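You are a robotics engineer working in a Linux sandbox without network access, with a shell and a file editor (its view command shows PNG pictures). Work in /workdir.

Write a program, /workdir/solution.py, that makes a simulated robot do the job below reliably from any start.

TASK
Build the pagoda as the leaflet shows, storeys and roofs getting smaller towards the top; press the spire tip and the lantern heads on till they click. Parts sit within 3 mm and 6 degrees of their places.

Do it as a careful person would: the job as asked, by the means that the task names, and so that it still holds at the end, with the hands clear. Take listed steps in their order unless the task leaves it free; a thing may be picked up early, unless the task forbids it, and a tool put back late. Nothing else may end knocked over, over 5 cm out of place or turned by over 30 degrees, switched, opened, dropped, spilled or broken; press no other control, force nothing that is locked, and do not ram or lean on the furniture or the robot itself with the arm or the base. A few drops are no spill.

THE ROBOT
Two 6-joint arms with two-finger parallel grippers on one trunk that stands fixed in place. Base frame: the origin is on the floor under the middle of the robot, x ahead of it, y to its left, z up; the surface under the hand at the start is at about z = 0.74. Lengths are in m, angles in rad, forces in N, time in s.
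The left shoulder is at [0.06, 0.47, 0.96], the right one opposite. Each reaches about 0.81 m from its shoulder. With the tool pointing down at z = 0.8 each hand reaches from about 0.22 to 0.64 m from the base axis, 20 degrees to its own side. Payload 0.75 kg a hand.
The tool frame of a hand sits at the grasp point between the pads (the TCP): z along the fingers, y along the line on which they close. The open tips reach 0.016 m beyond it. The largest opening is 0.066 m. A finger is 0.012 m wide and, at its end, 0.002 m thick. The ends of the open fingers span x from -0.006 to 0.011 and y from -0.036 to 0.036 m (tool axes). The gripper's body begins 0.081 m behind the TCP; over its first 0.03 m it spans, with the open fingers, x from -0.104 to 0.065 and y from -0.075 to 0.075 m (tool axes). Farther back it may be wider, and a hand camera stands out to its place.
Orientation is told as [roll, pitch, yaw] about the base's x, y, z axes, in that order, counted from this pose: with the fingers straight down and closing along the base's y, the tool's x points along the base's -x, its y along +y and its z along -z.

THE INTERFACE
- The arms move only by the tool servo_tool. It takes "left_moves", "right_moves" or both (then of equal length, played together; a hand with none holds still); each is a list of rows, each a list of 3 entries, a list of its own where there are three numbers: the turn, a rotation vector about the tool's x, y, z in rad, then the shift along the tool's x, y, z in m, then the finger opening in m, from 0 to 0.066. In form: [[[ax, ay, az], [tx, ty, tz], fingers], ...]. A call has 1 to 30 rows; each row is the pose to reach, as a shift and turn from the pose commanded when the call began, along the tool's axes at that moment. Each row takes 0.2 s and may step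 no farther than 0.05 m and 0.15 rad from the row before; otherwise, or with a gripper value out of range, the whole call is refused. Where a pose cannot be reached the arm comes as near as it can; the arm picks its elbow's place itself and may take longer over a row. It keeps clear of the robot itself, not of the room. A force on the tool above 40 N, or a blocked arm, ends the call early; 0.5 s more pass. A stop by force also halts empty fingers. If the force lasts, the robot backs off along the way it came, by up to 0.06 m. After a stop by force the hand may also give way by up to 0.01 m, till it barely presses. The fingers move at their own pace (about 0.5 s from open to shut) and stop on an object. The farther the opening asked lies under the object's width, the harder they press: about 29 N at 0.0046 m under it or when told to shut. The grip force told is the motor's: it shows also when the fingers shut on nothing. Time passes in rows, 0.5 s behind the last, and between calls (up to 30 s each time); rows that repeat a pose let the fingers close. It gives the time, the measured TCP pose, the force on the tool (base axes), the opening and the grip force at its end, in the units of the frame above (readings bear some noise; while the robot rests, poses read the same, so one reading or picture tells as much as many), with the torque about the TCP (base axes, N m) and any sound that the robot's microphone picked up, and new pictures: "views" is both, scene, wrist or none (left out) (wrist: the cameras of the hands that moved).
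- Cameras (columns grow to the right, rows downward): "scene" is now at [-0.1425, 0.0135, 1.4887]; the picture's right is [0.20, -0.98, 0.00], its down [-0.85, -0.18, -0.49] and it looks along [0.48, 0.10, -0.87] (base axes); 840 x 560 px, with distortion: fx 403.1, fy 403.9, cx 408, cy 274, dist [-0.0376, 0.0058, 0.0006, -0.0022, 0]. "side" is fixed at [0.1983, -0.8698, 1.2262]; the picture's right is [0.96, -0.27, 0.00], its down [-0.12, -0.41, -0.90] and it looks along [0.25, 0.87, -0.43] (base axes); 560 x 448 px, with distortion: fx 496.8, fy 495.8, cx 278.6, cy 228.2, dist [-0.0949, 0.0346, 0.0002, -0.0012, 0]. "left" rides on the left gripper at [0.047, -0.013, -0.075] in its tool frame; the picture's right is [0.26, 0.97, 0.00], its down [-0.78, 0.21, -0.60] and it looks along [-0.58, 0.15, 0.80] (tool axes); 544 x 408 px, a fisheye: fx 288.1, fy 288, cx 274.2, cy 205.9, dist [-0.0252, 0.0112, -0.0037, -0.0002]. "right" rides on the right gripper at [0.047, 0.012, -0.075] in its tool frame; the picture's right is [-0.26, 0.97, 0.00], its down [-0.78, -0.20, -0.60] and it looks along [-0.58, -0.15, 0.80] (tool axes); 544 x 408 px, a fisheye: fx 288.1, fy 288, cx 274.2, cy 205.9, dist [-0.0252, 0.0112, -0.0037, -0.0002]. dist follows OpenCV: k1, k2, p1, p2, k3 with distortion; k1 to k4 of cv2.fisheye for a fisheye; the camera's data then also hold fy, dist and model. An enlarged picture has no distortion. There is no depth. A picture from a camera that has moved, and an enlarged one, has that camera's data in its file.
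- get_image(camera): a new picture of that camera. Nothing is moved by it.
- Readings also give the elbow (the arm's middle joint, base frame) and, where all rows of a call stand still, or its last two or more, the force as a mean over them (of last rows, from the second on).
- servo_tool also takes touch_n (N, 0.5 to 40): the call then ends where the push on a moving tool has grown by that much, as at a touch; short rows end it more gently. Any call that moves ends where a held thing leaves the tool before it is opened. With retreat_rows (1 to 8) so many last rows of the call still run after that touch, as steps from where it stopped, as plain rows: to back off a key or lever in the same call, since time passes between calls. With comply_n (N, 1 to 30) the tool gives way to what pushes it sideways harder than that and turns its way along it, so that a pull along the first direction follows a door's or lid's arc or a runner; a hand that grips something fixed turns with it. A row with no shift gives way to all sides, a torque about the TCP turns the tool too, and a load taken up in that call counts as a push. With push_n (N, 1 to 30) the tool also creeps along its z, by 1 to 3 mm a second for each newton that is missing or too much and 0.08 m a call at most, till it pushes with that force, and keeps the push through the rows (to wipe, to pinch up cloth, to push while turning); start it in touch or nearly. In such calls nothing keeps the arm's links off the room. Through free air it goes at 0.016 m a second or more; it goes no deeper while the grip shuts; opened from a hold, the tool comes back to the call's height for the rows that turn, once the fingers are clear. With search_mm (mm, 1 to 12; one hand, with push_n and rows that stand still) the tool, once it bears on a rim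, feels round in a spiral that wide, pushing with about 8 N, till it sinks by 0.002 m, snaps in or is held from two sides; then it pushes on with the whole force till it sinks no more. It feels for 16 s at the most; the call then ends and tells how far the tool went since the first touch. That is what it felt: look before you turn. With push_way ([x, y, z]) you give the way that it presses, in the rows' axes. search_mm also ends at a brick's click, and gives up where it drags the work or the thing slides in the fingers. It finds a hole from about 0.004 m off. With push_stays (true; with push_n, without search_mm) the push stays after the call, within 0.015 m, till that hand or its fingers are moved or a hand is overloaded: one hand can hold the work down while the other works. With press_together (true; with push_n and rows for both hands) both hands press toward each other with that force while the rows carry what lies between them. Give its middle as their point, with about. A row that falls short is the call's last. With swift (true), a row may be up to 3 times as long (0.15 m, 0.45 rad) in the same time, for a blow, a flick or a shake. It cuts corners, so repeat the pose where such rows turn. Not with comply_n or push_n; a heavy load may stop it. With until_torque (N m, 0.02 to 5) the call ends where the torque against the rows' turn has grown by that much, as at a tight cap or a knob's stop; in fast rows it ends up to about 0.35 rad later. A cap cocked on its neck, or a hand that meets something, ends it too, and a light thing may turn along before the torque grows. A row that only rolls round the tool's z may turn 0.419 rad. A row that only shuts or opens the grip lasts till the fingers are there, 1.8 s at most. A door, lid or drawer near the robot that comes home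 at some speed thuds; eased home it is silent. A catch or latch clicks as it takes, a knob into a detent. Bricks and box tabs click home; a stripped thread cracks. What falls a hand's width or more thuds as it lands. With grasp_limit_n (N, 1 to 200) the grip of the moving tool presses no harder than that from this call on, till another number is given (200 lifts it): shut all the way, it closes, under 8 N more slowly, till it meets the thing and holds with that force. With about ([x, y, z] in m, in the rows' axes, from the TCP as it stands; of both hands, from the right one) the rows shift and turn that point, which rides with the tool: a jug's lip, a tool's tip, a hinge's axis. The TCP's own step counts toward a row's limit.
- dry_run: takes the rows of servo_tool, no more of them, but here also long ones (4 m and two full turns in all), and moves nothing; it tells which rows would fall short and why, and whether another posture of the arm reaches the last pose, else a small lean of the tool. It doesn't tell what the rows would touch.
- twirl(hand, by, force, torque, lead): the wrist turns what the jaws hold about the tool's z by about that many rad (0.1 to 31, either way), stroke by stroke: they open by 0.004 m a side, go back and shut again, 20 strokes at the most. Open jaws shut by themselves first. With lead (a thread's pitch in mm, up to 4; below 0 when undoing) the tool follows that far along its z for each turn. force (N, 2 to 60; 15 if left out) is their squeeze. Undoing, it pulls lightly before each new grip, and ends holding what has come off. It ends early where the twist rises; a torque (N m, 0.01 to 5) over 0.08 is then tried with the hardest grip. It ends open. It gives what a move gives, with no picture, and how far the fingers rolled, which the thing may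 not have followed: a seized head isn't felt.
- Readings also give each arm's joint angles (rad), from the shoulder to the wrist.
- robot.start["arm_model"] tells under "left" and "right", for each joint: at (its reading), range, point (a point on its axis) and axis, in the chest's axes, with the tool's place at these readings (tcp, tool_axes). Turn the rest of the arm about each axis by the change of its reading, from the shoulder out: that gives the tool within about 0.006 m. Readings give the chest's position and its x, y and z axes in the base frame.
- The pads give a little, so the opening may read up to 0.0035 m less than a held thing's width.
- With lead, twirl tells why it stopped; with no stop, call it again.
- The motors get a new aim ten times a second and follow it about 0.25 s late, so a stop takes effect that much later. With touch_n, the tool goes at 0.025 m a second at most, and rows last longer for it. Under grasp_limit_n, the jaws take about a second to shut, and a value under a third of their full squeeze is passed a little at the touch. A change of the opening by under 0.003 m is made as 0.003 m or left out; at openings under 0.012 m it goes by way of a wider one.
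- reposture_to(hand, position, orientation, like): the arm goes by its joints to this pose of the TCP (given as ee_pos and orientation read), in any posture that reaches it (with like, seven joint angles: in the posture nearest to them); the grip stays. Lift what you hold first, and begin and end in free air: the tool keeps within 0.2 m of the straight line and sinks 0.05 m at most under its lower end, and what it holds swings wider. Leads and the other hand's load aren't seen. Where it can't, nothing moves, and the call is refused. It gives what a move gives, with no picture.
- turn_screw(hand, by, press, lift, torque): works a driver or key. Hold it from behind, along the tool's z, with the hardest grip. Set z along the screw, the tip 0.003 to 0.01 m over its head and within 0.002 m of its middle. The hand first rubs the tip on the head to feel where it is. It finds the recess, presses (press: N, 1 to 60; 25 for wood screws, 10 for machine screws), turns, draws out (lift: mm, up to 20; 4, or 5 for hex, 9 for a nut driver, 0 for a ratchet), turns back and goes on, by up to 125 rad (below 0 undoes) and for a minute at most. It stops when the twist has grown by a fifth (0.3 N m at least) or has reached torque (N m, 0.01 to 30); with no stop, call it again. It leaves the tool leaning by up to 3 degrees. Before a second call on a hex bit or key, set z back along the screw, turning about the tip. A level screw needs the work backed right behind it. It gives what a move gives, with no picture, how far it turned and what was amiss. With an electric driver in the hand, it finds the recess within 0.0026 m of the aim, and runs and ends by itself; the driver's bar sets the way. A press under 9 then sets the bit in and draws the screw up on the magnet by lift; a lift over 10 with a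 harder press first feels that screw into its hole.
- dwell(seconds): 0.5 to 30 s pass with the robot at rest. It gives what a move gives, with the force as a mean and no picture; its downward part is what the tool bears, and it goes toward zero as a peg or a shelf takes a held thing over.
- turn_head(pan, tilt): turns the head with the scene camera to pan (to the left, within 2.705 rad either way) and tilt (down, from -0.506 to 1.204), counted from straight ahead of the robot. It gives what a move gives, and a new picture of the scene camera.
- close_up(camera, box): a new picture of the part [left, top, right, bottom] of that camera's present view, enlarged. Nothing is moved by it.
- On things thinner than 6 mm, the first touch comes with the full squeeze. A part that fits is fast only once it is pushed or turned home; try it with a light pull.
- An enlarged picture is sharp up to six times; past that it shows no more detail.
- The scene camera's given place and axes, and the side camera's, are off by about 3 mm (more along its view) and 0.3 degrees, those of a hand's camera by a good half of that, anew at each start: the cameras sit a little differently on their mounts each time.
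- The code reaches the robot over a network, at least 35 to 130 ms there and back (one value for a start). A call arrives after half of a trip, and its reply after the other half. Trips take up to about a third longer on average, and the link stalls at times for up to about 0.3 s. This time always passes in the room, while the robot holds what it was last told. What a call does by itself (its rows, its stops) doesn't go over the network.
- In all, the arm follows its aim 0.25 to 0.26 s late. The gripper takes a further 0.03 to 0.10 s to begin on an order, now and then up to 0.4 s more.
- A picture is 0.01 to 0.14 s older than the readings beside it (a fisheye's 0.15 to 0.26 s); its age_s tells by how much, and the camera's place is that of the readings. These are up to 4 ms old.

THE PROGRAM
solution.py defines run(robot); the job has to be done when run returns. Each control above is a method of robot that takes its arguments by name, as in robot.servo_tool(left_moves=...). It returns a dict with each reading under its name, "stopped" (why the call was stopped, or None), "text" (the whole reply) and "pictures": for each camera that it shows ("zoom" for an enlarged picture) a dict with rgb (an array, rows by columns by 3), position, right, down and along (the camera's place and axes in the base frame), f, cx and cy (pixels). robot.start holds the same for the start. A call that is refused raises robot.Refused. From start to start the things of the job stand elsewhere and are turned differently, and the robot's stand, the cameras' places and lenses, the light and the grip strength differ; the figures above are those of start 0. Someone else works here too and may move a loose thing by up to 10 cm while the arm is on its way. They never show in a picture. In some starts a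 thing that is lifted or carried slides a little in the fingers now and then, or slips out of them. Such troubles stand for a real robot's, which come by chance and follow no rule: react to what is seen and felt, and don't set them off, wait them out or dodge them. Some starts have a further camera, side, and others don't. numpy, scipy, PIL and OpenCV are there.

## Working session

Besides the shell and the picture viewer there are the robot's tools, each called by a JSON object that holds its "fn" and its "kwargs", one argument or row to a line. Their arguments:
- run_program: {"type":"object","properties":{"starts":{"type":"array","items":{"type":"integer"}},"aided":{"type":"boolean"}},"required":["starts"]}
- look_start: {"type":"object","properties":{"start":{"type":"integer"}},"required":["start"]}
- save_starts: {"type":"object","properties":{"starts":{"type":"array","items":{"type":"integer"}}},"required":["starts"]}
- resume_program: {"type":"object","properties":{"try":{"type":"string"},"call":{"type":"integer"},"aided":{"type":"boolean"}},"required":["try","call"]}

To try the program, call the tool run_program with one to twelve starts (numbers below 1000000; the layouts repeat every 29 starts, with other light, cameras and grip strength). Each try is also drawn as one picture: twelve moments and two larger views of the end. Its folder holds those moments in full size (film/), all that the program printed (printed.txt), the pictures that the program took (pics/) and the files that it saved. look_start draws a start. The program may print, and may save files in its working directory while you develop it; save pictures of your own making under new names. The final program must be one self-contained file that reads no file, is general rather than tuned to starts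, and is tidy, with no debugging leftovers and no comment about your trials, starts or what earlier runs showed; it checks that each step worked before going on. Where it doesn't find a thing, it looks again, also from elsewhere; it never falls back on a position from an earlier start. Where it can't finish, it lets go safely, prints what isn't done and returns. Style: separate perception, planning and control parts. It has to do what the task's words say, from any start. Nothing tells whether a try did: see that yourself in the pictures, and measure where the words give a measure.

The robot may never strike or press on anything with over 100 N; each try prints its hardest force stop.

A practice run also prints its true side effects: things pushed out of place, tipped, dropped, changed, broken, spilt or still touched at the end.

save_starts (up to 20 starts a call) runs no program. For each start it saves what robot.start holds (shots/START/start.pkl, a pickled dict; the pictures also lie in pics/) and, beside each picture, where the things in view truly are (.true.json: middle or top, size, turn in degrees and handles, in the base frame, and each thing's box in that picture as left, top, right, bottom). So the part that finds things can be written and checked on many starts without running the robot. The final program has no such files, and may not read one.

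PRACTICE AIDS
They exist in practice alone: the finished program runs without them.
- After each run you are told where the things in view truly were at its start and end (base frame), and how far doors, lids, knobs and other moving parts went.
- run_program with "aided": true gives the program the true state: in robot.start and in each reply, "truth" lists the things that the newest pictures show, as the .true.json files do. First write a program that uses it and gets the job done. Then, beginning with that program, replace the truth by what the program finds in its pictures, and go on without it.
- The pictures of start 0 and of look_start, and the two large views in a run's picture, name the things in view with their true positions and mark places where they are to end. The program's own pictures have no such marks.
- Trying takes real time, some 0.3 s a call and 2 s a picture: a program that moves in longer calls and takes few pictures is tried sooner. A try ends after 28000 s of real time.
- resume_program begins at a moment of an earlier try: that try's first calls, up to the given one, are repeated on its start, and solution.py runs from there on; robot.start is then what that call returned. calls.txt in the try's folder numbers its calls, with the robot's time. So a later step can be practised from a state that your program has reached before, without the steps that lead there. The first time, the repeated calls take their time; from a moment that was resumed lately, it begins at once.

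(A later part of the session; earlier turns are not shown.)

```bash
cd /workdir; cat src/s3_world.py
```

```text
FIXTURES, ROOFS = ("leaflet", "roof tray", "parts tray"), tuple(f"roof {n}" for n in range(1, 6))
VIVID = ("red", "gold")  # the colours that stand out on a roof
# Things are searched for in this order, each group among what the groups before it leave unexplained.
SEARCH_ORDER = (("base",), ("leaflet",), ("roof tray", "parts tray"), ROOFS, tuple(f"storey {n}" for n in range(1, 6)),
                ("spire", "ring 1", "ring 2", "ring 3", "tip"), ("stairs", "head 1", "head 2", "post 1", "post 2"))
WORK_AREA = np.array([[0.15, -0.8], [1.0, 1.1]])
SHARP = 1.5 / MM  # pixels per metre from which small parts show well
JOINT_ERROR = np.diag((np.array([0.7, 0.7, 0.9, 1.5, 2.0, 4.5]) * DEG) ** 2)
TOOL_ERROR = spread(1.2, 1.2, 1.2, 0.3, 0.3, 0.3)
PINCH, FINGERTIPS = np.array([[3.6, 0, 11], [3.6, 0, 15.5]]) * MM
PIN_INSIDE = 3.5 * MM  # how far a pin reaches into a part that holds on it but hasn't clicked
FOREARM_SHAPE = Shape().solid(rectangle(90, 90, -30), rectangle(90, 90, 330))


def kind_of(name):
    return KINDS.get(name) or KINDS[name.rsplit(" ", 1)[0]]


class World:
    """What is known of the arms, the cameras and the things on the table, and how pictures change it."""

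    def __init__(self, cameras):
        self.belief = Belief()
        self.things, self.seated, self.table = set(), set(), WORK_AREA
        self.mirages, self.failed_holds = [], []
        self.opening, self.hands, self.last_seen_from = {}, {}, {}
        self.belief.put("scene", None, np.eye(4), spread(3, 3, 4, 0.3, 0.3, 0.3))
        for side, (tool, camera) in cameras.items():
            self.belief.put(f"{side} arm", None, tool, JOINT_ERROR)
            self.belief.put(f"{side} hand", f"{side} arm", np.eye(4), TOOL_ERROR)
            self.belief.put(side, f"{side} hand", invert(tool) @ camera, spread(1.2, 1.2, 2, 0.15, 0.15, 0.15))
            self.last_seen_from[side] = tool
        self.pose = self.belief.pose

    def read_arm(self, side, q, opening):
        self.belief.read_joints(side, q)
        if abs(opening - self.opening.get(side, -1)) > 0.2 * MM:
            self.opening[side], self.hands[side] = opening, hand_shape(opening)

    def joints(self, side):
        return inverse(side, self.pose(f"{side} hand"))

    def age_arms(self):
        """What is known of a hand's error holds only near the posture it was learnt in."""
        for side in SIDES:
            tool = forward(side, self.belief.readings[side])
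            way = untwist(invert(self.last_seen_from[side]) @ tool)
            distance = norm(way[:3]) + 0.1 * norm(way[3:])
            if distance > 0.3 * MM:
                self.belief.fade(f"{side} hand", np.exp(-(distance / 0.25) ** 2 / 2 - 0.003), TOOL_ERROR)
                self.last_seen_from[side] = tool

    def held(self, side):
        return next((name for name in self.things if self.belief.parent[name] == f"{side} hand"), None)

    def mounted(self, name):
        return name in self.things and self.belief.parent[name] == "base"

    def loose(self, name):
        return name in self.things and self.belief.parent[name] is None

    def dismiss(self, name):
        """A close look hasn't shown a thing, so what the head camera sees at that place may be a mirage."""
        self.things.remove(name)
        self.mirages.append((kind_of(name), spot(self.pose(name), kind_of(name).shape.centre)))

    def grasp(self, side, name, grip):
        """The fingers have closed on a part: it is now between their middles and square to them."""
        hand = f"{side} hand"
        self.belief.attach(name, hand)
        off = untwist(invert(grip @ shift(*PINCH)) @ invert(self.belief.local[name]) @ shift(*PINCH))
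        centred = invert(grip @ shift(*PINCH) @ twist(off * [1, 0, 1, 0, 1, 0]) @ shift(*-PINCH))
        self.belief.loosen(name, self.in_hand(name, 0.3, 3, 0.3, 3, 1, 3))
        self.belief.constrain(hand, name, centred, self.in_hand(name, 30, 0.25, 30, 0.7, 30, 0.5))

    def in_hand(self, name, *deviations):
        """Covariance of a held part from deviations in the tool's axes, about the fingertips."""
        carry = adjoint(invert(self.belief.local[name]) @ shift(*PINCH))
        return carry @ spread(*deviations) @ carry.T

    def on_floor(self, name, *deviations):
        """Covariance of a part from deviations in the base's axes."""
        carry = adjoint(invert(self.pose(name)) @ shift(*self.pose(name)[:3, 3]))
        return carry @ spread(*deviations) @ carry.T

    def rest_on_floor(self, name):
        """A part that was let go has sunk into its nearest rest."""
        pose, kind = self.pose(name), kind_of(name)
        rest = max(kind.rests, key=lambda each: ((each @ kind.turns)[:, 2, :3] @ pose[2, :3]).max())
        if abs(rest[2, 2]) < 0.9:
            pose = pose @ spin(2, np.arctan2(pose[2, 1], pose[2, 0]) - np.arctan2(rest[2, 1], rest[2, 0]))
        self.belief.put(name, None, self.grounded(kind, pose, rest), kind.looseness(rest, 8))

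    def grounded(self, kind, pose, rest):
        """The pose near this one in which a thing has this rest on the floor."""
        footing = pose @ invert(rest)
        height = self.floor(footing[None, :2, 3])[0] if kind.shape.radius < 0.1 else TABLE
        return shift(*footing[:2, 3], height) @ spin(2, np.arctan2(footing[1, 0], footing[0, 0])) @ rest

    def seat(self, name, support, pose):
        """A part stands in its seat, which is at this pose, and may lean within its play."""
        seat, play = invert(self.pose(support)) @ pose, kind_of(name).play
        self.belief.put(name, "base", invert(self.pose("base")) @ pose, spread(5, 5, 5, 8, 8, 5))
        self.belief.constrain(support, name, seat, spread(0.3, 0.3, 0.4, play, play, 1))
        self.belief.loosen("base", spread(0.3, 0.3, 0, 0, 0, 0.2))
        self.seated.add(name)

    def relocate_base(self, view):
        """Searches for a base that was moved; what stands on it has gone along."""
        carried = {name for name in self.things if self.mounted(name)}
        self.things -= carried | {"base"}
        self.detect(view, ["base"])
        self.things |= carried | {"base"}

    def floor(self, places):
        """Height of the table, a tray or the base at places (x, y)."""
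        points = np.c_[places, np.zeros(len(places))]
        height = np.full(len(places), TABLE)
        for name, half, y, z in (("roof tray", (170, 135), 0, 6), ("parts tray", (160, 130), 0, 6),
                                 ("base", (83, 88), 0, 14), ("base", (42, 42), 25, 30)):
            if name in self.things:
                local = apply(invert(self.pose(name)), points + TABLE * UP)[:, :2] / MM - [0, y]
                height[(abs(local) < half).all(1)] = TABLE + z * MM
        return height

    def screens(self, view, point, radius, skip=()):
        """The shapes that may hide a ball given in the camera's axes, with their poses and margins."""
        to_camera = invert(self.pose(view.camera))
        found = [(kind_of(name).shape, to_camera @ self.pose(name), -0.8 * MM)
                 for name in sorted(self.things) if name not in skip]
        for side in SIDES:
            own = side == view.camera
            found.append((self.hands[side], to_camera @ self.pose(f"{side} hand"), (0.5 if own else 2.5) * MM))
            found += [] if own else [(FOREARM_SHAPE, to_camera @ frame, 0.0)
                                     for frame in links(side, self.joints(side))[1:3]]
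        near = []
        for shape, pose, grow in found:
            centre = spot(pose, shape.centre)
            along = np.clip(centre @ point / (point @ point), 0, 1)
            if norm(centre - along * point) < shape.radius + radius:
                near.append((shape, pose, grow))
        return near

    @contextlib.contextmanager
    def imagining(self, side, tool):
        """For a moment, believes the hand to be elsewhere."""
        real = self.belief.local[f"{side} arm"]
        self.belief.local[f"{side} arm"] = tool @ invert(self.belief.local[f"{side} hand"])
        yield
        self.belief.local[f"{side} arm"] = real

    @contextlib.contextmanager
    def without(self, names):
        """For a moment, believes these things to be gone."""
        real = self.things
        self.things = real - set(names)
        yield
        self.things = real

    def outline(self, view, name):
        shape, pose = kind_of(name).shape, invert(self.pose(view.camera)) @ self.pose(name)
        return Outline(view, shape, pose, self.screens(view, spot(pose, shape.centre), shape.radius, [name]))

    def calibrate(self, view):
        """Finds where a hand's camera sits, from the open fingers in its picture."""
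        side = view.camera
        pose, jacobian = self.belief.relative(side, f"{side} hand")
        cov = jacobian @ self.belief.cov @ jacobian.T + spread(0.15, 0.15, 0.15, 0.03, 0.03, 0.03)
        match = best_match(view, self.hands[side], pose, cov, [])
        if match and match.support > 0.25:
            self.belief.absorb(jacobian, cov, untwist(invert(pose) @ match.pose), match.information)

    def match(self, view, name, doubt=0.0):
        """Looks for a thing near where it is believed to be; doubt widens the search.

        The thinner a thing is, the less its size in the picture is trusted to tell its distance.
        """
        shape = kind_of(name).shape
        pose, jacobian = self.belief.relative(view.camera, name)
        cov = (jacobian @ self.belief.cov @ jacobian.T + spread(0.12, 0.12, 0.12, 0.1, 0.1, 0.1) + doubt
               + in_depth(shape, pose, 0.08 * norm(pose[:3, 3]) / shape.corners[:, 0].max()))
        screens = self.screens(view, spot(pose, shape.centre), shape.radius, [name])
        return best_match(view, shape, pose, cov, screens), pose, jacobian, cov

    def doubt(self, name):
        """Which node has moved if a thing was nudged or has slid in the fingers, and the covariance of that."""
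        node = "base" if name in self.seated else name
        parent, wobble = self.belief.parent[node], min(kind_of(node).wobble, 0.5)
        if parent is None:
            return node, self.on_floor(node, 4, 4, 0.3, wobble, wobble, 5)
        if parent == "base":
            return node, self.on_floor(node, 3, 3, 2, 6, 6, 2)
        return node, self.in_hand(node, 3, 0.5, 3, 2, 8, 1)

    def observe(self, view, name, least=None, doubtful=False):
        """Updates the belief from one thing in a picture. Returns the match, or None if it isn't convincing.

        A doubtful thing is also looked for farther off; only a clear fit may move the base that way.
        """
        self.age_arms()
        shaded = kind_of(name).folds == ROUND and name == self.held(view.camera)
        least = least or min(kind_of(name).faintest, 0.32 if shaded else 1)
        match, pose, jacobian, cov = self.match(view, name)
        if doubtful:
            node, doubt = self.doubt(name)
            carry = jacobian[:, self.belief.slot[node]]
            wider = self.match(view, name, carry @ doubt @ carry.T)
            found, needed = wider[0], max(least, match.support + 0.08 if match else 0)
            if found and found.support > needed and (node != "base" or found.count > 40 and found.support > 0.55):
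                self.belief.loosen(node, doubt)
                match, pose, jacobian, cov = wider
        if match is None or match.support < least or match.surprise > 60:
            return None
        self.belief.absorb(jacobian, cov, untwist(invert(pose) @ match.pose), match.information)
        return match

    def update(self, view, doubtful=()):
        """Observes the things that a picture should show. Returns those it shows, and those plainly missing.

        A false fit of the first thing would spoil all others, so a poor outcome is tried anew with another first.
        """
        self.age_arms()
        outlines = {name: self.outline(view, name) for name in sorted(self.things)}
        weights = {name: len(outline) * min(outline.scale.mean() / SHARP, 1) ** 3
                   for name, outline in outlines.items() if len(outline) >= 12}
        names, best = sorted(weights, key=lambda name: -weights[name]), (-np.inf, self.belief.saved(), {})
        for first in names[:4]:
            before = self.belief.saved()
            matches = {name: self.observe(view, name, doubtful=name in doubtful)
                       for name in dict.fromkeys([first, *names])}
            quality = sum(weights[name] * match.support for name, match in matches.items() if match)
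            if quality > 1.02 * best[0]:
                best = quality, self.belief.saved(), matches
            self.belief.restore(before)
            if quality > 0.7 * sum(weights.values()):
                break
        self.belief.restore(best[1])
        seen = {name for name, match in best[2].items() if match}
        return seen, {name for name in set(names) - seen if outlines[name].scale.mean() > 0.75 * SHARP
                      and len(outlines[name]) > max(25, 0.6 * outlines[name].total)}

    def suppose(self, view, name, pose, pin):
        """Tries whether a thing that has gone stands on the base at about this pose, or leans on its pin."""
        self.belief.put(name, "base", invert(self.pose("base")) @ pose, spread(2, 2, 3, 5, 5, 3))
        if self.observe(view, name, 0.6):
            self.things.add(name)
        if pin is not None:
            self.reconsider(view, name, pin)
        return name in self.things

    def reconsider(self, view, name, pin=None):
        """Tries whether a thing lies quite differently, about its middle or on a pin; tells if that fits better."""
        kind, parent, now = kind_of(name), self.belief.parent[name], self.match(view, name)[0]
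        with self.without([name]):
            if pin is None:
                match = self.tumbled(view, kind, spot(self.pose(name), kind.shape.centre), loose=parent is None)
            else:
                match = self.tumbled(view, kind, pin, PIN_INSIDE * UP, loose=False)
            if match is None or match.visible < 0.5 or match.support < 0.55:
                return False
            if parent is None and self.overlaps(kind, self.pose(view.camera) @ match.pose):
                return False
        if now and name in self.things and (match.support < now.support + 0.1 or match.evidence < 1.15 * now.evidence):
            return False
        self.enter(view, name, parent, self.pose(view.camera) @ match.pose, kind.about_middle(3, 4))
        return True

    def enter(self, view, name, parent, pose, cov):
        """Takes in a thing that a picture shows at about this pose."""
        kind = kind_of(name)
        if name.startswith("storey") and upside_down(view, kind.width, invert(self.pose(view.camera)) @ pose):
            flip = shift(*2 * kind.shape.centre) @ UPSIDE_DOWN
            pose, cov = pose @ flip, adjoint(flip) @ cov @ adjoint(flip).T
        self.belief.put(name, parent, invert(self.pose(parent)) @ pose, cov)
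        self.things.add(name)
< truncated lines 276-280 >
...in self.table.T]), -1)
        points = np.c_[places.reshape(-1, 2), self.floor(places.reshape(-1, 2)) + height]
        seen = apply(invert(self.pose(view.camera)), points).reshape(*places.shape[:2], 3)
        return places, view.pixels(seen), view.shows(seen)

    def find_table(self, view):
        """The table is the largest patch of the colour that prevails in front of the robot."""
        places, pixels, shown = self.floor_grid(view, 0.005)
        hues, light = lookup(view.hues(), pixels), lookup(view.rgb, pixels).mean(-1)
        near = shown & (abs(places - [0.5, 0.15]) < [0.18, 0.55]).all(-1) & (light > 40)
        samples = hues[near][::20]
        wood = samples[(norm(samples[:, None] - samples, axis=-1) < 0.09).sum(1).argmax()]
        alike = shown & (norm(hues - wood, axis=-1) < 0.16)
        alike &= light > 0.55 * np.median(light[alike])
        labels = cv2.connectedComponents(cv2.morphologyEx(alike.astype(np.uint8), cv2.MORPH_OPEN, np.ones((3, 3))))[1]
        top = labels == np.bincount(labels[labels > 0]).argmax()
        xs, ys = places[0, top.sum(0) > 0.1 * top.sum(0).max(), 0], places[top.sum(1) > 0.1 * top.sum(1).max(), 0, 1]
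        self.table = np.array([[xs.min(), ys.min()], [xs.max(), ys.max()]])

    def colour_cast(self, view, hues, free):
        """How the hues of this picture differ from the nominal ones, judged by the bare table and trays."""
        places, pixels, shown = self.floor_grid(view, 0.01)
        shown &= lookup(free, pixels) > 0
        if (unclipped := shown & ~lookup(view.clipped(), pixels).any(-1)).sum() > 0.15 * shown.sum():
            shown = unclipped
        raised = self.floor(places[shown]) > TABLE
        casts = lookup(hues, pixels)[shown] - np.where(raised[:, None], HUES["tray"][:2], HUES["wood"][:2])
        casts = casts[::1 + len(casts) // 600]
        agreeing = norm(casts[:, None] - casts, axis=-1) < 0.07
        return casts[agreeing[agreeing.sum(1).argmax()]].mean(0) if len(casts) else np.zeros(2)

    def colour_seeds(self, view, kind, like, free, count):
        """Places on the floor where the picture has a patch of the kind's colour that nothing known explains."""
        radius = kind.shape.radius
        height = spot(kind.rests[0], kind.shape.centre)[2]
        places, pixels, shown = self.floor_grid(view, np.clip(radius / 5, 0.003, 0.02), height)
        if not shown.any():
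            return []
        distance = np.median(norm(np.c_[places[shown], np.full(shown.sum(), TABLE)] - self.pose(view.camera)[:3, 3],
                                  axis=1))
        width = 0.4 * radius * view.focal[0] / distance
        shrink = max(1.0, width / 4)
        small = cv2.resize(np.dstack([like, free]), None, fx=1 / shrink, fy=1 / shrink, interpolation=cv2.INTER_AREA)
        near, around = (lookup(cv2.GaussianBlur(small, (0, 0), k * width / shrink), pixels / shrink) for k in (1, 3))
        score = shown * (near[..., 0] - (radius < 0.04) * near[..., 1] * around[..., 0] / (around[..., 1] + 0.01))
        return peaks(places[score > 0.03], score[score > 0.03], 0.75 * radius, count)

    def edge_seeds(self, view, kind, rests, free, count):
        """Places on the floor where the picture has unexplained edges like those the kind would have there."""
        to_camera, height = invert(self.pose(view.camera)), self.pose(view.camera)[2, 3] - TABLE
        places, pixels, shown = self.floor_grid(view, 0.002, spot(kind.rests[0], kind.shape.centre)[2])
        width = 1 + int(0.8 * kind.shape.radius * view.focal[0] / height)
        busy = lookup(cv2.blur(norm(view.grain(0), axis=2) * free, (width, width)) * free, pixels)[shown]
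        busiest = np.argsort(-busy)[:min(30000, len(busy) // 3)]
        places, pixels = places[shown][busiest], pixels[shown][busiest]
        blocks, scores = places // (0.13 * height) @ [1, 1000], np.zeros(len(places))
        for block in np.unique(blocks):
            members = np.nonzero(blocks == block)[0]
            middle = members[norm(places[members] - places[members].mean(0), axis=1).argmin()]
            footing = to_camera @ shift(*places[middle], self.floor(places[None, middle])[0])
            for attitude in np.vstack([kind.headings(rest) @ rest for rest in rests]):
                outline = Outline(view, kind.shape, footing @ attitude, [])
                if len(outline) >= 10:
                    moved = outline.pixels + (pixels[members] - pixels[middle])[:, None]
                    support = outline.support(view, moved, 1.2 * MM * outline.scale.mean()) * lookup(free, moved)
                    scores[members] = np.maximum(scores[members], support.mean(1))
        return peaks(places[scores > 0.05], scores[scores > 0.05], 0.75 * kind.shape.radius, count)

    def perches(self, view, kind, like):
        """Where a fallen thing may have its middle: on top of the tower, or on a roof that shows its colour."""
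        tower = sorted((name for name in self.seated if kind_of(name).folds == 4), key=lambda n: self.pose(n)[2, 3])
        height = 0.02 + min(kind.shape.centre[2], kind.width / 2)
        found = [spot(self.pose(name), height * UP) for name in tower[-1:] if kind.folds == 4]
        grid = np.array([[x * MM, y * MM, height] for x in range(-48, 49, 3) for y in range(-48, 49, 3)])
        for name in sorted(self.things.intersection(ROOFS) - set(tower[:-1])) if kind.colours[0] in VIVID else ():
            points = apply(self.pose(name), grid)
            seen = apply(invert(self.pose(view.camera)), points)
            around = seen[:, None] + 0.3 * kind.width * np.array(list(itertools.product((-1, 0, 1), repeat=3)))
            score = lookup(like, view.pixels(around)).mean(1) * view.shows(seen)
            found += peaks(points[score > 0.15], score[score > 0.15], 0.5 * kind.shape.radius, 3)
        return found

    def resting_fits(self, view, kind, seeds, rests, draws):
        """Fits of a kind that rests on the floor at its seeds, as (match, pose, covariance)."""
        shape, to_camera, found = kind.shape, invert(self.pose(view.camera)), []
        for place in seeds:
            footing = self.grounded(kind, shift(*place), np.eye(4))
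            screens = self.screens(view, spot(to_camera @ footing, shape.centre), 1.5 * shape.radius)
            tries = []
            for rest in rests:
                cov = kind.looseness(rest, 0.24 * shape.radius / MM)
                for yaw in kind.headings(rest)[:1 if kind is KINDS["leaflet"] else None]:
                    tries += [(score, pose, blur, rest, cov) for score, pose, blur in
                              guesses(view, shape, to_camera @ footing @ yaw @ rest, cov, screens, 2, draws)]
            for _, pose, blur, rest, cov in sorted(tries, key=lambda entry: -entry[0])[:5]:
                if match := refine(view, shape, pose, pose, cov, screens, blur):
                    found.append((match, self.grounded(kind, invert(to_camera) @ match.pose, rest),
                                  kind.looseness(rest, 8)))
        return found

    def tumbled(self, view, kind, point, pivot=None, loose=True):
        """The best fit of a kind that has its pivot, or else its middle, near a point; None if there is none.

        A loose thing may be tilted any way and rests on something; any other only leans.
        """
        shape, size = kind.shape, kind.shape.radius / MM
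        pivot, slide = (shape.centre, 0.16 * size) if pivot is None else (pivot, 1.3)
        place = invert(self.pose(view.camera)) @ shift(*point)
        screens = self.screens(view, place[:3, 3], 1.5 * shape.radius + norm(pivot - shape.centre))
        tries = [guess for attitude in kind.tumbles(kind.steepest if loose else 54) for guess in guesses(
            view, shape, place @ attitude @ shift(*-pivot), kind.about_middle(slide, 5), screens, 1,
            300 if loose else 800)]
        matches = [best_match(view, shape, pose, kind.about_middle(slide / 2, 6), screens, 2)
                   for _, pose, _ in sorted(tries, key=lambda entry: -entry[0])[:16]]
        match = max(filter(None, matches), key=lambda each: each.merit, default=None)
        if match and loose:
            cov = kind.about_middle(1, 2)
            sized = refine(view, shape, match.pose, match.pose, cov + in_depth(shape, match.pose, size / 2), screens, 2)
            return best_match(view, shape, self.settled(view, shape, (sized or match).pose), cov, screens, 2)
        return match

    def settled(self, view, shape, pose):
        """A pose in a camera's axes, slid along the line of sight to where the shape rests on something."""
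        ray, slides = spot(pose, shape.centre), np.arange(-0.05, 0.05, 0.001)
        poses = np.array([shift(*slide * ray / norm(ray)) @ pose for slide in slides])
        points = apply(self.pose(view.camera) @ poses, np.vstack([shape.corners, shape.points[::3]]))
        gap = np.min([points[..., 2] - TABLE] + [kind_of(name).shape.distance(apply(invert(self.pose(name)), points))
                                                 for name in self.things], axis=(0, 2))
        return poses[np.argmin(abs(gap) + 0.1 * abs(slides))]

    def unexplained(self, view, names):
        """The pixels over the table that neither these things nor the hands fill."""
        mask = np.zeros(view.size[::-1], np.float32)

        def fill(points, value):
            points = points[view.shows(points, -view.size.max())]
            if len(points) > 2:
                cv2.fillConvexPoly(mask, cv2.convexHull(view.pixels(points).astype(np.int32)), value)

        places = self.floor_grid(view, 0.01)[0].reshape(-1, 2)
        fill(apply(invert(self.pose(view.camera)), np.c_[places, np.full(len(places), TABLE)]), 1)
        shapes = [(kind_of(name).shape, name) for name in names] + [(self.hands[s], f"{s} hand") for s in SIDES]
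        for shape, node in shapes:
            for corners in shape.pieces:
                fill(apply(self.belief.relative(view.camera, node)[0], corners), 0)
        return mask

    def overlaps(self, kind, pose):
        """Whether a thing at this pose would stand inside another. Only slim things fit into the trays' holders."""
        core = apply(pose, kind.shape.centre + 0.7 * (kind.shape.corners - kind.shape.centre))
        core = np.vstack([core, core.mean(0)])
        for name in self.things:
            local = apply(invert(self.pose(name)), core)
            if not name.endswith("tray"):
                if kind_of(name).shape.distance(local).min() < -(1.5 + 2.5 * kind.wobble * (name == "base")) * MM:
                    return True
            elif "tray" in kind.colours:
                if norm(local[-1, :2]) < 0.2:
                    return True
            elif name == "parts tray":
                if any(norm(local[-1, :2] / MM - [x, y]) < radius + 0.3 * kind.width / MM and kind.width / MM > 2 * bore
                       for x, y, radius, bore, _ in HOLDERS):
                    return True
        return False

    def credit(self, view, kind, pose):
        """How far a find is trusted: less for each mirage, most so at its place; not if tiny in a hand's picture."""
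        centre = spot(pose, kind.shape.centre)
        here = [norm(place - centre) < 0.012 for other, place in self.mirages if other is kind]
        if view.camera == "scene":
            return 0.85 ** sum(here) * 0.92 ** min(len(here), 3)
        return 0.85 ** sum(here) * (kind.shape.radius / norm(centre - self.pose(view.camera)[:3, 3]) > 0.06)

    def candidates(self, view, kind, like, free, effort, count):
        """Places where a picture may show a thing of a kind, as (score, pose, covariance)."""
        shape, rests = kind.shape, kind.rests if effort == 2 else kind.rests[:kind.usual]
        core = shape.centre + 0.7 * (shape.outline(np.array([1.0, 0, 0]))[0] - shape.centre)

        def score(match):
            colour = lookup(like, view.pixels(apply(match.pose, core))[None]).mean()
            return match.merit * min(1.0, 0.3 + 2 * colour) * (match.visible > 0.4)

        seeds = self.colour_seeds(view, kind, like, free, count)
        if shape.radius < 0.03 and (effort or kind is KINDS["post"]):
            seeds += self.edge_seeds(view, kind, rests, free, count // 2)
        found = [(score(match), pose, cov) for match, pose, cov in
                 self.resting_fits(view, kind, seeds, rests, 3000 if effort == 1 else 1000)]
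        if effort == 2 and kind.grips is not None:
            middles = [spot(self.grounded(kind, shift(*place), rests[0]), shape.centre) for place in seeds[:2]]
            middles += peaks(np.array([spot(pose, shape.centre) for _, pose, _ in found]),
                             np.array([entry[0] for entry in found]), shape.radius, 3) + self.perches(view, kind, like)
            for match in filter(None, (self.tumbled(view, kind, middle) for middle in middles)):
                found.append((0.85 * score(match), self.pose(view.camera) @ match.pose, kind.about_middle(3, 4)))
        return found

    def detect_group(self, view, hues, missing, effort):
        """Enters the best fits for the missing things of one group; tells whether there was any."""
        grounds = {"roof tray", "parts tray"}
        if effort == 2:
            grounds |= {"base", *ROOFS} if kind_of(missing[0]).colours[0] in VIVID else {"base"}
        free = self.unexplained(view, self.things - grounds)
        balanced, found, before = hues - self.colour_cast(view, hues, free).astype(np.float32), [], len(self.things)
        for kind in dict.fromkeys(map(kind_of, missing)):
            like = likeness(balanced, view.clipped(), kind.colours, 1.5 if effort else 1.0) * free
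            count = (3 if kind.shape.radius > 0.1 else 8 + len(missing)) * (2 if effort else 1)
            found += [(*entry, kind) for entry in self.candidates(view, kind, like, free, effort, count)]
        least = (0.6, 0.55, 0.45)[effort]
        found = [(score * self.credit(view, kind, pose), pose, cov, kind) for score, pose, cov, kind in found]
        for score, pose, cov, kind in sorted(found, key=lambda entry: -entry[0]):
            name = next((name for name in missing if kind_of(name) is kind and name not in self.things), None)
            if name and score > least and not self.overlaps(kind, pose):
                self.enter(view, name, None, pose, cov)
                if score < 0.7 and kind.grips is not None:
                    self.reconsider(view, name)
                least = max(least, 0.7 * score)
        return len(self.things) > before

    def detect(self, view, wanted):
        """Searches a picture for things. Effort 1 takes colours less strictly; effort 2 also tries all attitudes."""
        hues = view.hues()
        for effort, group in itertools.product(range(3), SEARCH_ORDER):
            while missing := [name for name in group if name in wanted and name not in self.things]:
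                if not self.detect_group(view, hues, missing, effort):
                    break
```

```bash
cd /workdir; cat src/s6_job.py
```

```text
# ======================================================================================================
# The job
# ======================================================================================================

EVERYTHING = sum(SEARCH_ORDER, ())
MOST_FAILURES, MOST_TURNS = 9, 32
ENGAGED = 0.0073  # at this height above its seat, a part that clicks is past the chamfer of its pin
BUCKLING = 15 * DEG  # pressed at a greater lean, such a part levers its support out of the socket


def leeway(kind, across, upright):
    """How exactly a part is to be placed, along and about the base's axes."""
    return np.array([across * MM, across * MM, upright * MM, DEG, DEG, (4 if kind.folds == ROUND else 0.5) * DEG])


class Builder:
    """Works through the leaflet: finds each part, brings it to its seat, and checks that it sits."""

    def __init__(self, robot):
        self.rig = Rig(robot)
        self.world, self.arms, self.steps = self.rig.world, self.rig.arms, leaflet_steps()
        self.failures, self.turns = Counter(), Counter()
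        self.tried, self.waiting = set(), {}
        self.unsure, self.regrip, self.skew = False, False, 0.0

    def build(self):
        self.attempt(self.begin)
        while self.next_step():
            while step := self.next_step():
                self.turns[step.part] += 1
                if not self.attempt(self.advance, step):
                    self.failures[step.part] += 1
                    self.regrip = True
                if self.unsure or self.rig.thudded:
                    self.attempt(self.recover)
            self.attempt(self.recover)

    def attempt(self, action, *arguments):
        try:
            action(*arguments)
        except Trouble as trouble:
            print(f"Trouble: {trouble}.")
            self.unsure = True
            return False
        return True

    def next_step(self):
        """The first step that is neither done, nor given up, nor behind one that was."""
        blocked = set()
        for step in self.steps:
            if step.part not in self.world.seated:
                if (self.failures[step.part] < MOST_FAILURES and self.turns[step.part] < MOST_TURNS
                        and step.below not in blocked):
                    return step
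                blocked.add(step.part)
        return None

    def finish(self):
        """Lets go of what is still held, clears the hands away and tells how the job stands."""
        for side in SIDES:
            self.attempt(self.let_go, side)
            self.attempt(self.park, side)
        undone = [step.part for step in self.steps if step.part not in self.world.seated]
        print("Not done: " + ", ".join(undone) + "." if undone else "The pagoda is built.")

    # ---- Looking ----

    def begin(self):
        for side in SIDES:
            self.world.calibrate(self.rig.views[side])
            self.arms[side].relax()
            self.park(side)
        picture = self.rig.call("turn_head", pan=0.15, tilt=0.9)["pictures"]["scene"]
        self.world.belief.local["scene"] = given_pose(picture)
        self.rig.views["scene"] = View("scene", picture)
        self.world.find_table(self.rig.views["scene"])
        self.world.detect(self.rig.views["scene"], ["base", "leaflet"])
        self.survey()

    def park(self, side):
        """Takes an arm out of the way; one that holds a part waits over the place it took it from."""
        goal = self.waiting[side] if self.world.held(side) else PARKED[side]
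        if abs(self.world.joints(side) - goal).max() > 0.15:
            self.arms[side].travel(goal)

    def survey(self):
        """Checks all things in an enlarged picture of the table, and searches for those that have gone."""
        world = self.world
        (near, right), (far, left) = world.table
        corners = np.array([[x, y, TABLE] for x in (near, min(far, near + 0.65)) for y in (right, left)])
        view = self.rig.close_up("scene", corners, 3, 2)
        if "base" in world.things and not world.observe(view, "base", doubtful=True):
            world.relocate_base(view)
        if self.take_stock(view, set(world.seated)):
            self.take_stock(view, set())
        self.unsure = self.rig.thudded = False

    def take_stock(self, view, spared):
        """Finds missing things anew. Returns the spared ones that seem missing, as a fallen part may just hide them."""
        world = self.world
        for _ in range(6):
            missing = world.update(view)[1]
            gone = self.forget(missing - spared)
            for step in self.steps:
                if step.part in self.tried - world.things and {"base", step.below} <= world.things:
                    pin = mouth(world, step) if step.clicks else None
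                    if world.suppose(view, step.part, raised(seat_pose(world, step), 0.003), pin):
                        self.judge(step)
            if not gone:
                break
        world.detect(view, EVERYTHING)
        return missing & spared

    def forget(self, missing):
        """Drops the missing things from the world, but none that is held or bears another."""
        bearing = {name for step in self.steps if self.world.mounted(step.part) for name in (step.support, step.below)}
        gone = missing - bearing - {"base"} - {self.world.held(side) for side in SIDES}
        self.world.things -= gone
        self.world.seated -= gone
        return gone

    def recover(self):
        for side, arm in self.arms.items():
            name = self.world.held(side)
            arm.relax()
            if name and not self.holds(side, name):
                self.give_up_hold(arm, name)
            self.park(side)
        self.survey()

    def give_up_hold(self, arm, name):
        """A part has slipped. If the fingers have caught some end of it, they set it back; else they rise from it."""
        try:
            if self.world.opening[arm.side] > 0.002:
                self.set_back(arm, name)
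        finally:
            self.world.belief.attach(name, None)
            self.world.things.remove(name)
            self.skew = 0.0
        arm.line(raised(arm.tool, HOVER))

    def search(self, step):
        """Looks for a part from above with the hands' cameras, on its seat as well as on the table."""
        world, name = self.world, step.part
        around = world.pose(name if name in world.belief.slot else "scene")[:3, 3]
        for side, tool in lookouts(world, around)[:12]:
            self.park(SIDES[side == "left"])
            self.arms[side].grip = 0.066
            self.arms[side].travel(inverse(side, tool))
            view = self.rig.picture(side)
            world.update(view)
            world.detect(view, [name, "base"])
            if {name, "base"} <= world.things:
                return
        world.mirages.clear()
        self.failures[name] += 2
        raise Trouble(f"the {name} can't be found")

    def look(self, side, *needed):
        """Looks with a hand's camera. A needed part that lies otherwise than believed is taken in as it lies."""
        world, view = self.world, self.rig.picture(side)
        seen, missing = world.update(view, doubtful=needed)
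        self.unsure |= any(world.loose(name) and name not in FIXTURES for name in missing)
        for name in sorted(set(needed) - seen):
            if world.loose(name) and name != "base" and not world.reconsider(view, name):
                world.dismiss(name)
            raise Trouble(f"the {name} isn't as it was")

    def look_closely(self, side, name, below, pin=None):
        """An enlarged look at a small part and at what lies under it. On a pin, the part may lean far over."""
        world, kind = self.world, kind_of(name)
        if kind.shape.radius < 0.035:
            points = np.vstack([apply(raised(world.pose(name), -drop), kind.shape.corners) for drop in (0, below)])
            view = self.rig.close_up(side, points)
            world.update(view, doubtful={name} - world.seated)
            if kind.knob and pin is not None:
                world.reconsider(view, name, pin)

    def holds(self, side, name):
        return -0.004 < self.world.opening[side] - kind_of(name).width < 0.002 + 0.04 * abs(self.skew)

    # ---- Handling ----

    def advance(self, step):
        """Does the next thing that brings a part nearer to its seat."""
        world, name = self.world, step.part
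        self.rig.task = name
        for side in SIDES:
            if world.held(side) not in (None, name):
                return self.let_go(side)
        if not {name, "base"} <= world.things:
            return self.search(step)
        if name in self.tried and step.clicks and world.loose(name) and self.on_pin(step):
            world.belief.attach(name, "base")
        if world.mounted(name):
            askew = self.misfit(step)[2] > BUCKLING and name not in self.rig.clicked
            hold = righting_hold(world, step) if askew else None
            return self.straighten(step, hold) if hold else self.press_home(step)
        route = plan(world, self.steps, step, wary=self.failures[name] > 0 if world.loose(name) else self.regrip)
        if route:
            return self.follow(route)
        if world.loose(name):
            world.dismiss(name)
            self.failures[name] += 1
            return self.search(step)
        for side in SIDES:
            self.let_go(side)
        raise Trouble(f"no grip brings the {name} to its seat")

    def follow(self, route):
        take, put, last = route.first_leg()
        self.park(SIDES[put.side == "left"])
        if last and not take:
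            return self.mount(route.step, put)
        try:
            return self.pick(route, take) if take else self.put_down(route.name, put)
        except Trouble:
            self.world.failed_holds.append(take or put)
            raise

    def pick(self, route, hold):
        """Takes a part up. A makeshift grip isn't good enough to mount with, nor one on a tumbled part that clicks."""
        world, arm, name, kind = self.world, self.arms[hold.side], route.name, route.kind
        tumbled = all(abs(rest[2, 2] - world.pose(name)[2, 2]) > 0.3 for rest in kind.rests[:kind.usual])
        if self.take_hold(name, hold, route.skew):
            self.regrip = route.makeshift or bool(tumbled and kind.knob)
            way = way_out(world, arm.side)
            self.waiting[arm.side] = inverse(arm.side, way[-1])
            arm.line(*way)
            if route.skew:
                world.belief.loosen(name, world.on_floor(name, 3, 3, 1, 2, 2, abs(route.skew) / DEG))
                self.look(arm.side, name)

    def take_hold(self, name, hold, skew=0.0):
        """Closes the fingers on a part, unless it turns out to lie otherwise. Tells whether it is held."""
        world, arm, kind = self.world, self.arms[hold.side], kind_of(name)
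        grip = invert(world.pose(name)) @ hold.pose @ hold.grip

        def tool(back):
            return world.pose(name) @ grip @ shift(z=-back)

        back = standoff(kind, grip)
        arm.grip = hold.opening
        arm.travel(inverse(arm.side, tool(back)))
        for _ in range(3):
            self.look(arm.side, name)
            if self.failures[name] and world.reconsider(self.rig.views[arm.side], name):
                return False
            if norm(arm.error(tool(back), PINCH)[:3]) < 0.008:
                break
            arm.line(tool(back))
        above = back - 0.026
        arm.line(tool(above + 0.008))
        self.look(arm.side, name)
        arm.approach(tool(above), PINCH, tool(0)[:3, 2], leeway(kind, 1.0, 2.0))
        for _ in range(3):
            arm.step(arm.reading_for(tool(0)))
            if (abs(arm.error(tool(0), PINCH)) < leeway(kind, 1.5, 1.2) * [1, 1, 1, 2, 2, 3]).all():
                break
        arm.relax()
        arm.fingers(*np.arange(hold.opening - 0.004, kind.width - 0.005, -0.004), 0, 0)
        self.skew = skew
        if not self.holds(arm.side, name):
            self.skew = 0.0
            arm.fingers(hold.opening)
            arm.line(tool(back))
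            raise Trouble(f"the fingers didn't close on the {name}")
        world.grasp(arm.side, name, grip)
        self.rig.clicked.discard(name)
        self.waiting[arm.side] = inverse(arm.side, raised(arm.tool, HOVER))
        return True

    def release(self, arm, name, opening):
        grip, self.skew = invert(self.world.belief.local[name]), 0.0
        arm.relax()
        self.world.belief.attach(name, None)
        arm.fingers(*np.arange(self.world.opening[arm.side] + 0.001, opening, 0.004), opening)
        arm.line(arm.tool @ shift(z=-standoff(kind_of(name), grip)), stride=0.006)

    def let_go(self, side):
        """Sets a held part down on a free place or, failing that, where it was taken from."""
        arm, name = self.arms[side], self.world.held(side)
        for step in self.steps:
            if step.part == name:
                route = Route(self.world, step, aside=True, wary=True)
                if not (route.legs and self.attempt(self.follow, route)) and self.world.held(side):
                    self.set_back(arm, name)

    def set_back(self, arm, name):
        self.park(arm.side)
        arm.lower(raised(arm.tool, -2 * HOVER), PINCH, TOUCH)
        self.release(arm, name, min(self.world.opening[arm.side] + 0.008, 0.066))

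    def put_down(self, name, hold):
        world, arm = self.world, self.arms[hold.side]
        pose = hold.pose @ hold.grip @ world.belief.local[name]

        def tool(height):
            return raised(pose, height) @ invert(world.belief.local[name])

        arm.travel(inverse(arm.side, tool(HOVER)))
        if self.attempt(self.look, arm.side, name):
            arm.line(tool(0.007))
        arm.lower(tool(-0.008), PINCH, TOUCH)
        self.release(arm, name, hold.opening)
        world.rest_on_floor(name)
        self.unsure |= self.regrip
        self.look(arm.side, name)

    def mount(self, step, hold):
        """Sets the held part into or onto its seat and lets go."""
        world, arm, name, kind = self.world, self.arms[hold.side], step.part, kind_of(step.part)
        turn, outward = hold.grip @ world.belief.local[name], -step.slant * world.pose("base")[:3, 1]

        def tool(height, aside=(0, 0)):
            way = np.r_[aside, height] + outward * max(0, height - step.depth - 0.002)
            return shift(*way) @ seat_pose(world, step) @ turn @ invert(world.belief.local[name])

        self.tried.add(name)
        self.loosen_pin(step)
        hover = step.depth + 0.02
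        arm.travel(inverse(arm.side, viewpoint(world, self.rig.views[arm.side], tool(hover), step)))
        self.look(arm.side, name, step.below)
        self.look_closely(arm.side, step.support, 0)
        arm.line(tool(hover), tool(step.depth + 0.01))
        for attempt in range(8):
            self.look(arm.side, name)
            self.look_closely(arm.side, name, 0.02)
            if norm(arm.error(tool(0), PINCH)[3:]) > 20 * DEG:
                break
            foot, spiral = world.belief.local[name][:3, 3], np.array([np.cos(2.4 * attempt), np.sin(2.4 * attempt)])
            lean, plumb = lean_offset(world, step), plumb_offset(world, step)
            aside = lean + 0.4 * plumb + 0.45 * MM * np.sqrt(attempt) * spiral
            if attempt and step.clicks:
                # A part that may be on its pin stays low: lifted farther, it would pull its support out.
                arm.step(arm.reading_for(tool(step.depth + 0.002, aside)))
            else:
                arm.approach(tool(step.depth + (0.0045 if step.clicks else 0.002), aside), foot,
                             -(UP + outward) / norm(UP + outward), leeway(kind, 0.4, 1))
            if step.clicks:
                inside = (arm.lower(tool(-0.004, aside), foot, 7, 0.003) < ENGAGED + 0.004
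                          and self.push_on(arm, step, tool(MM, aside - lean)) > (0.85 - 0.035 * attempt) * PIN_INSIDE)
            elif inside := arm.lower(tool(step.depth - 0.0055, aside), foot, 7) < 0.0015:
                arm.lower(tool(0.0, aside - lean + 0.6 * plumb), foot, 7)
            if inside:
                self.release(arm, name, hold.opening)
                return self.check_seat(arm.side, step)
            arm.step(arm.reading_for(raised(arm.tool, 0.004 if step.clicks else 0.008)))
        arm.line(raised(arm.tool, 0.02))
        raise Trouble(f"the {name} doesn't go on")

    def push_on(self, arm, step, goal):
        """Pushes a held part onto its pin, harder if it hardly holds there. Tells how deep the pin is inside."""
        world, name = self.world, step.part
        for force in (SLIPPING, SLIPPING + 3, SLIPPING + 6):
            self.attempt(arm.press, goal, world.belief.local[name][:3, 3], force)
            if name in self.rig.clicked:
                return step.depth
            world.belief.loosen(name, world.in_hand(name, 1, 0.2, 1, 1, 3, 1))
            self.look_closely(arm.side, name, 0.01, mouth(world, step))
            depth = spot(invert(world.pose(name)), mouth(world, step))[2]
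            if not 0.5 < depth / PIN_INSIDE < 1.1 or self.misfit(step)[2] > BUCKLING / 2:
                break
        return depth

    def straighten(self, step, hold):
        """Takes a part that leans far over on its pin, turns it upright there and pushes it on anew."""
        world, arm, name = self.world, self.arms[hold.side], step.part

        def tool():
            return righted_pose(world, step) @ invert(world.belief.local[name])

        self.park(SIDES[hold.side == "left"])
        if self.take_hold(name, hold):
            arm.line(tool())
            self.loosen_pin(step)
            self.attempt(self.look, arm.side, name)
            self.look_closely(arm.side, name, 0.01, mouth(world, step))
            arm.line(tool())
            self.push_on(arm, step, raised(tool(), PIN_INSIDE + MM - step.depth))
            self.release(arm, name, hold.opening)
            self.check_seat(arm.side, step)

    def check_seat(self, side, step):
        world, name = self.world, step.part
        world.belief.attach(name, "base")
        self.loosen_pin(step)
        if name in self.rig.clicked:
            world.belief.local[name] = invert(world.pose("base")) @ seat_pose(world, step)
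        world.belief.loosen(name, spread(1, 1, 1 if name in self.rig.clicked else 2, 3, 3, 1))
        seen = world.update(self.rig.picture(side), doubtful=[name])[0]
        if name not in seen and not world.reconsider(self.rig.views[side], name):
            world.things.remove(name)
            raise Trouble(f"the {name} isn't on its seat")
        self.look_closely(side, name, 0, mouth(world, step))
        self.judge(step)
        if not world.mounted(name):
            raise Trouble(f"the {name} doesn't sit right")

    def misfit(self, step):
        """How far a part is aside of and above its seat, and by what angle it leans."""
        pose = invert(seat_pose(self.world, step)) @ self.world.pose(step.part)
        return norm(pose[:2, 3]), pose[2, 3], np.arccos(min(pose[2, 2], 1))

    def on_pin(self, step):
        aside, height, tilt = self.misfit(step)
        return aside < 0.012 and -0.004 < height < step.depth + 0.001 and tilt < 45 * DEG

    def judge(self, step):
        """Takes a part as seated, as still to be pressed, or as one that has to be set in anew.

        What is threaded far onto a pin can neither lean nor stand aside, so its height counts most.
        """
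        name, clicked, (aside, height, tilt) = step.part, step.part in self.rig.clicked, self.misfit(step)
        share = 0.75 if self.failures[name] < 2 else 1.0
        if step.depth > 0.02:
            aside, tilt = aside / 2, tilt / 2
        if (max(height / 0.004, tilt / (6 * DEG)) < share and aside < 0.003 * (share if step.clicks else 1)
                and (clicked or not step.clicks)):
            self.take_as_seated(step)
        elif not (step.clicks and self.on_pin(step)):
            self.world.belief.attach(name, None)

    def take_as_seated(self, step):
        seat, quantum = seat_pose(self.world, step), 2 * np.pi / kind_of(step.part).folds
        turn = invert(seat) @ self.world.pose(step.part)
        yaw = round(np.arctan2(turn[1, 0], turn[0, 0]) / quantum) * quantum
        self.world.seat(step.part, step.support, seat @ spin(2, yaw))

    def loosen_pin(self, step):
        """A post or the spire may have come to lean any way within its play, and all that sits on it goes along."""
        for other in self.steps if kind_of(step.support).folds == ROUND else ():
            if other.part in self.world.seated and step.support in (other.part, other.support):
                self.take_as_seated(other)

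    def press_home(self, step):
        """Takes the knob of a part on its pin between the fingers, which sets it straight, and presses on it."""
        world, name = self.world, step.part
        holds = pressing_holds(world, step)
        if not holds:
            raise Trouble(f"no hand can press on the {name}")
        hold = holds[self.failures[name] // 2 % len(holds)]
        arm = self.arms[hold.side]

        def tool(height):
            return raised(pressing_pose(world, step), height) @ hold.grip

        self.park(SIDES[hold.side == "left"])
        arm.grip = hold.opening
        arm.travel(inverse(arm.side, tool(0.022)))
        self.look(arm.side, name)
        self.look_closely(arm.side, name, 0.01, mouth(world, step))
        arm.line(tool(0.009))
        point = spot(invert(hold.grip), (kind_of(name).knob + 1) * MM * UP)
        arm.approach(tool(0), point, -UP, leeway(kind_of(name), 0.6, 1))
        arm.relax()
        arm.fingers(0.016, 0.011, 0.0065, 0.0065)
        goal = shift(*seat_pose(world, step)[:3, 3] - 0.003 * UP) @ hold.grip
        along = np.cross(goal[:3, 1], UP)
        astray = (tool(0) - goal)[:3, 3] @ along
        self.attempt(arm.press, shift(*along * (astray - np.clip(astray, -MM, MM))) @ goal, point, HARDEST)
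        arm.relax()
        arm.fingers(0.011, 0.015, hold.opening)
        arm.line(raised(arm.tool, 0.025), stride=0.006)
        self.check_seat(arm.side, step)
        if name not in world.seated:
            raise Trouble(f"the {name} " + ("leans" if name in self.rig.clicked else "didn't click"))


def run(robot):
    builder = Builder(robot)
    try:
        builder.build()
    finally:
        builder.finish()
```

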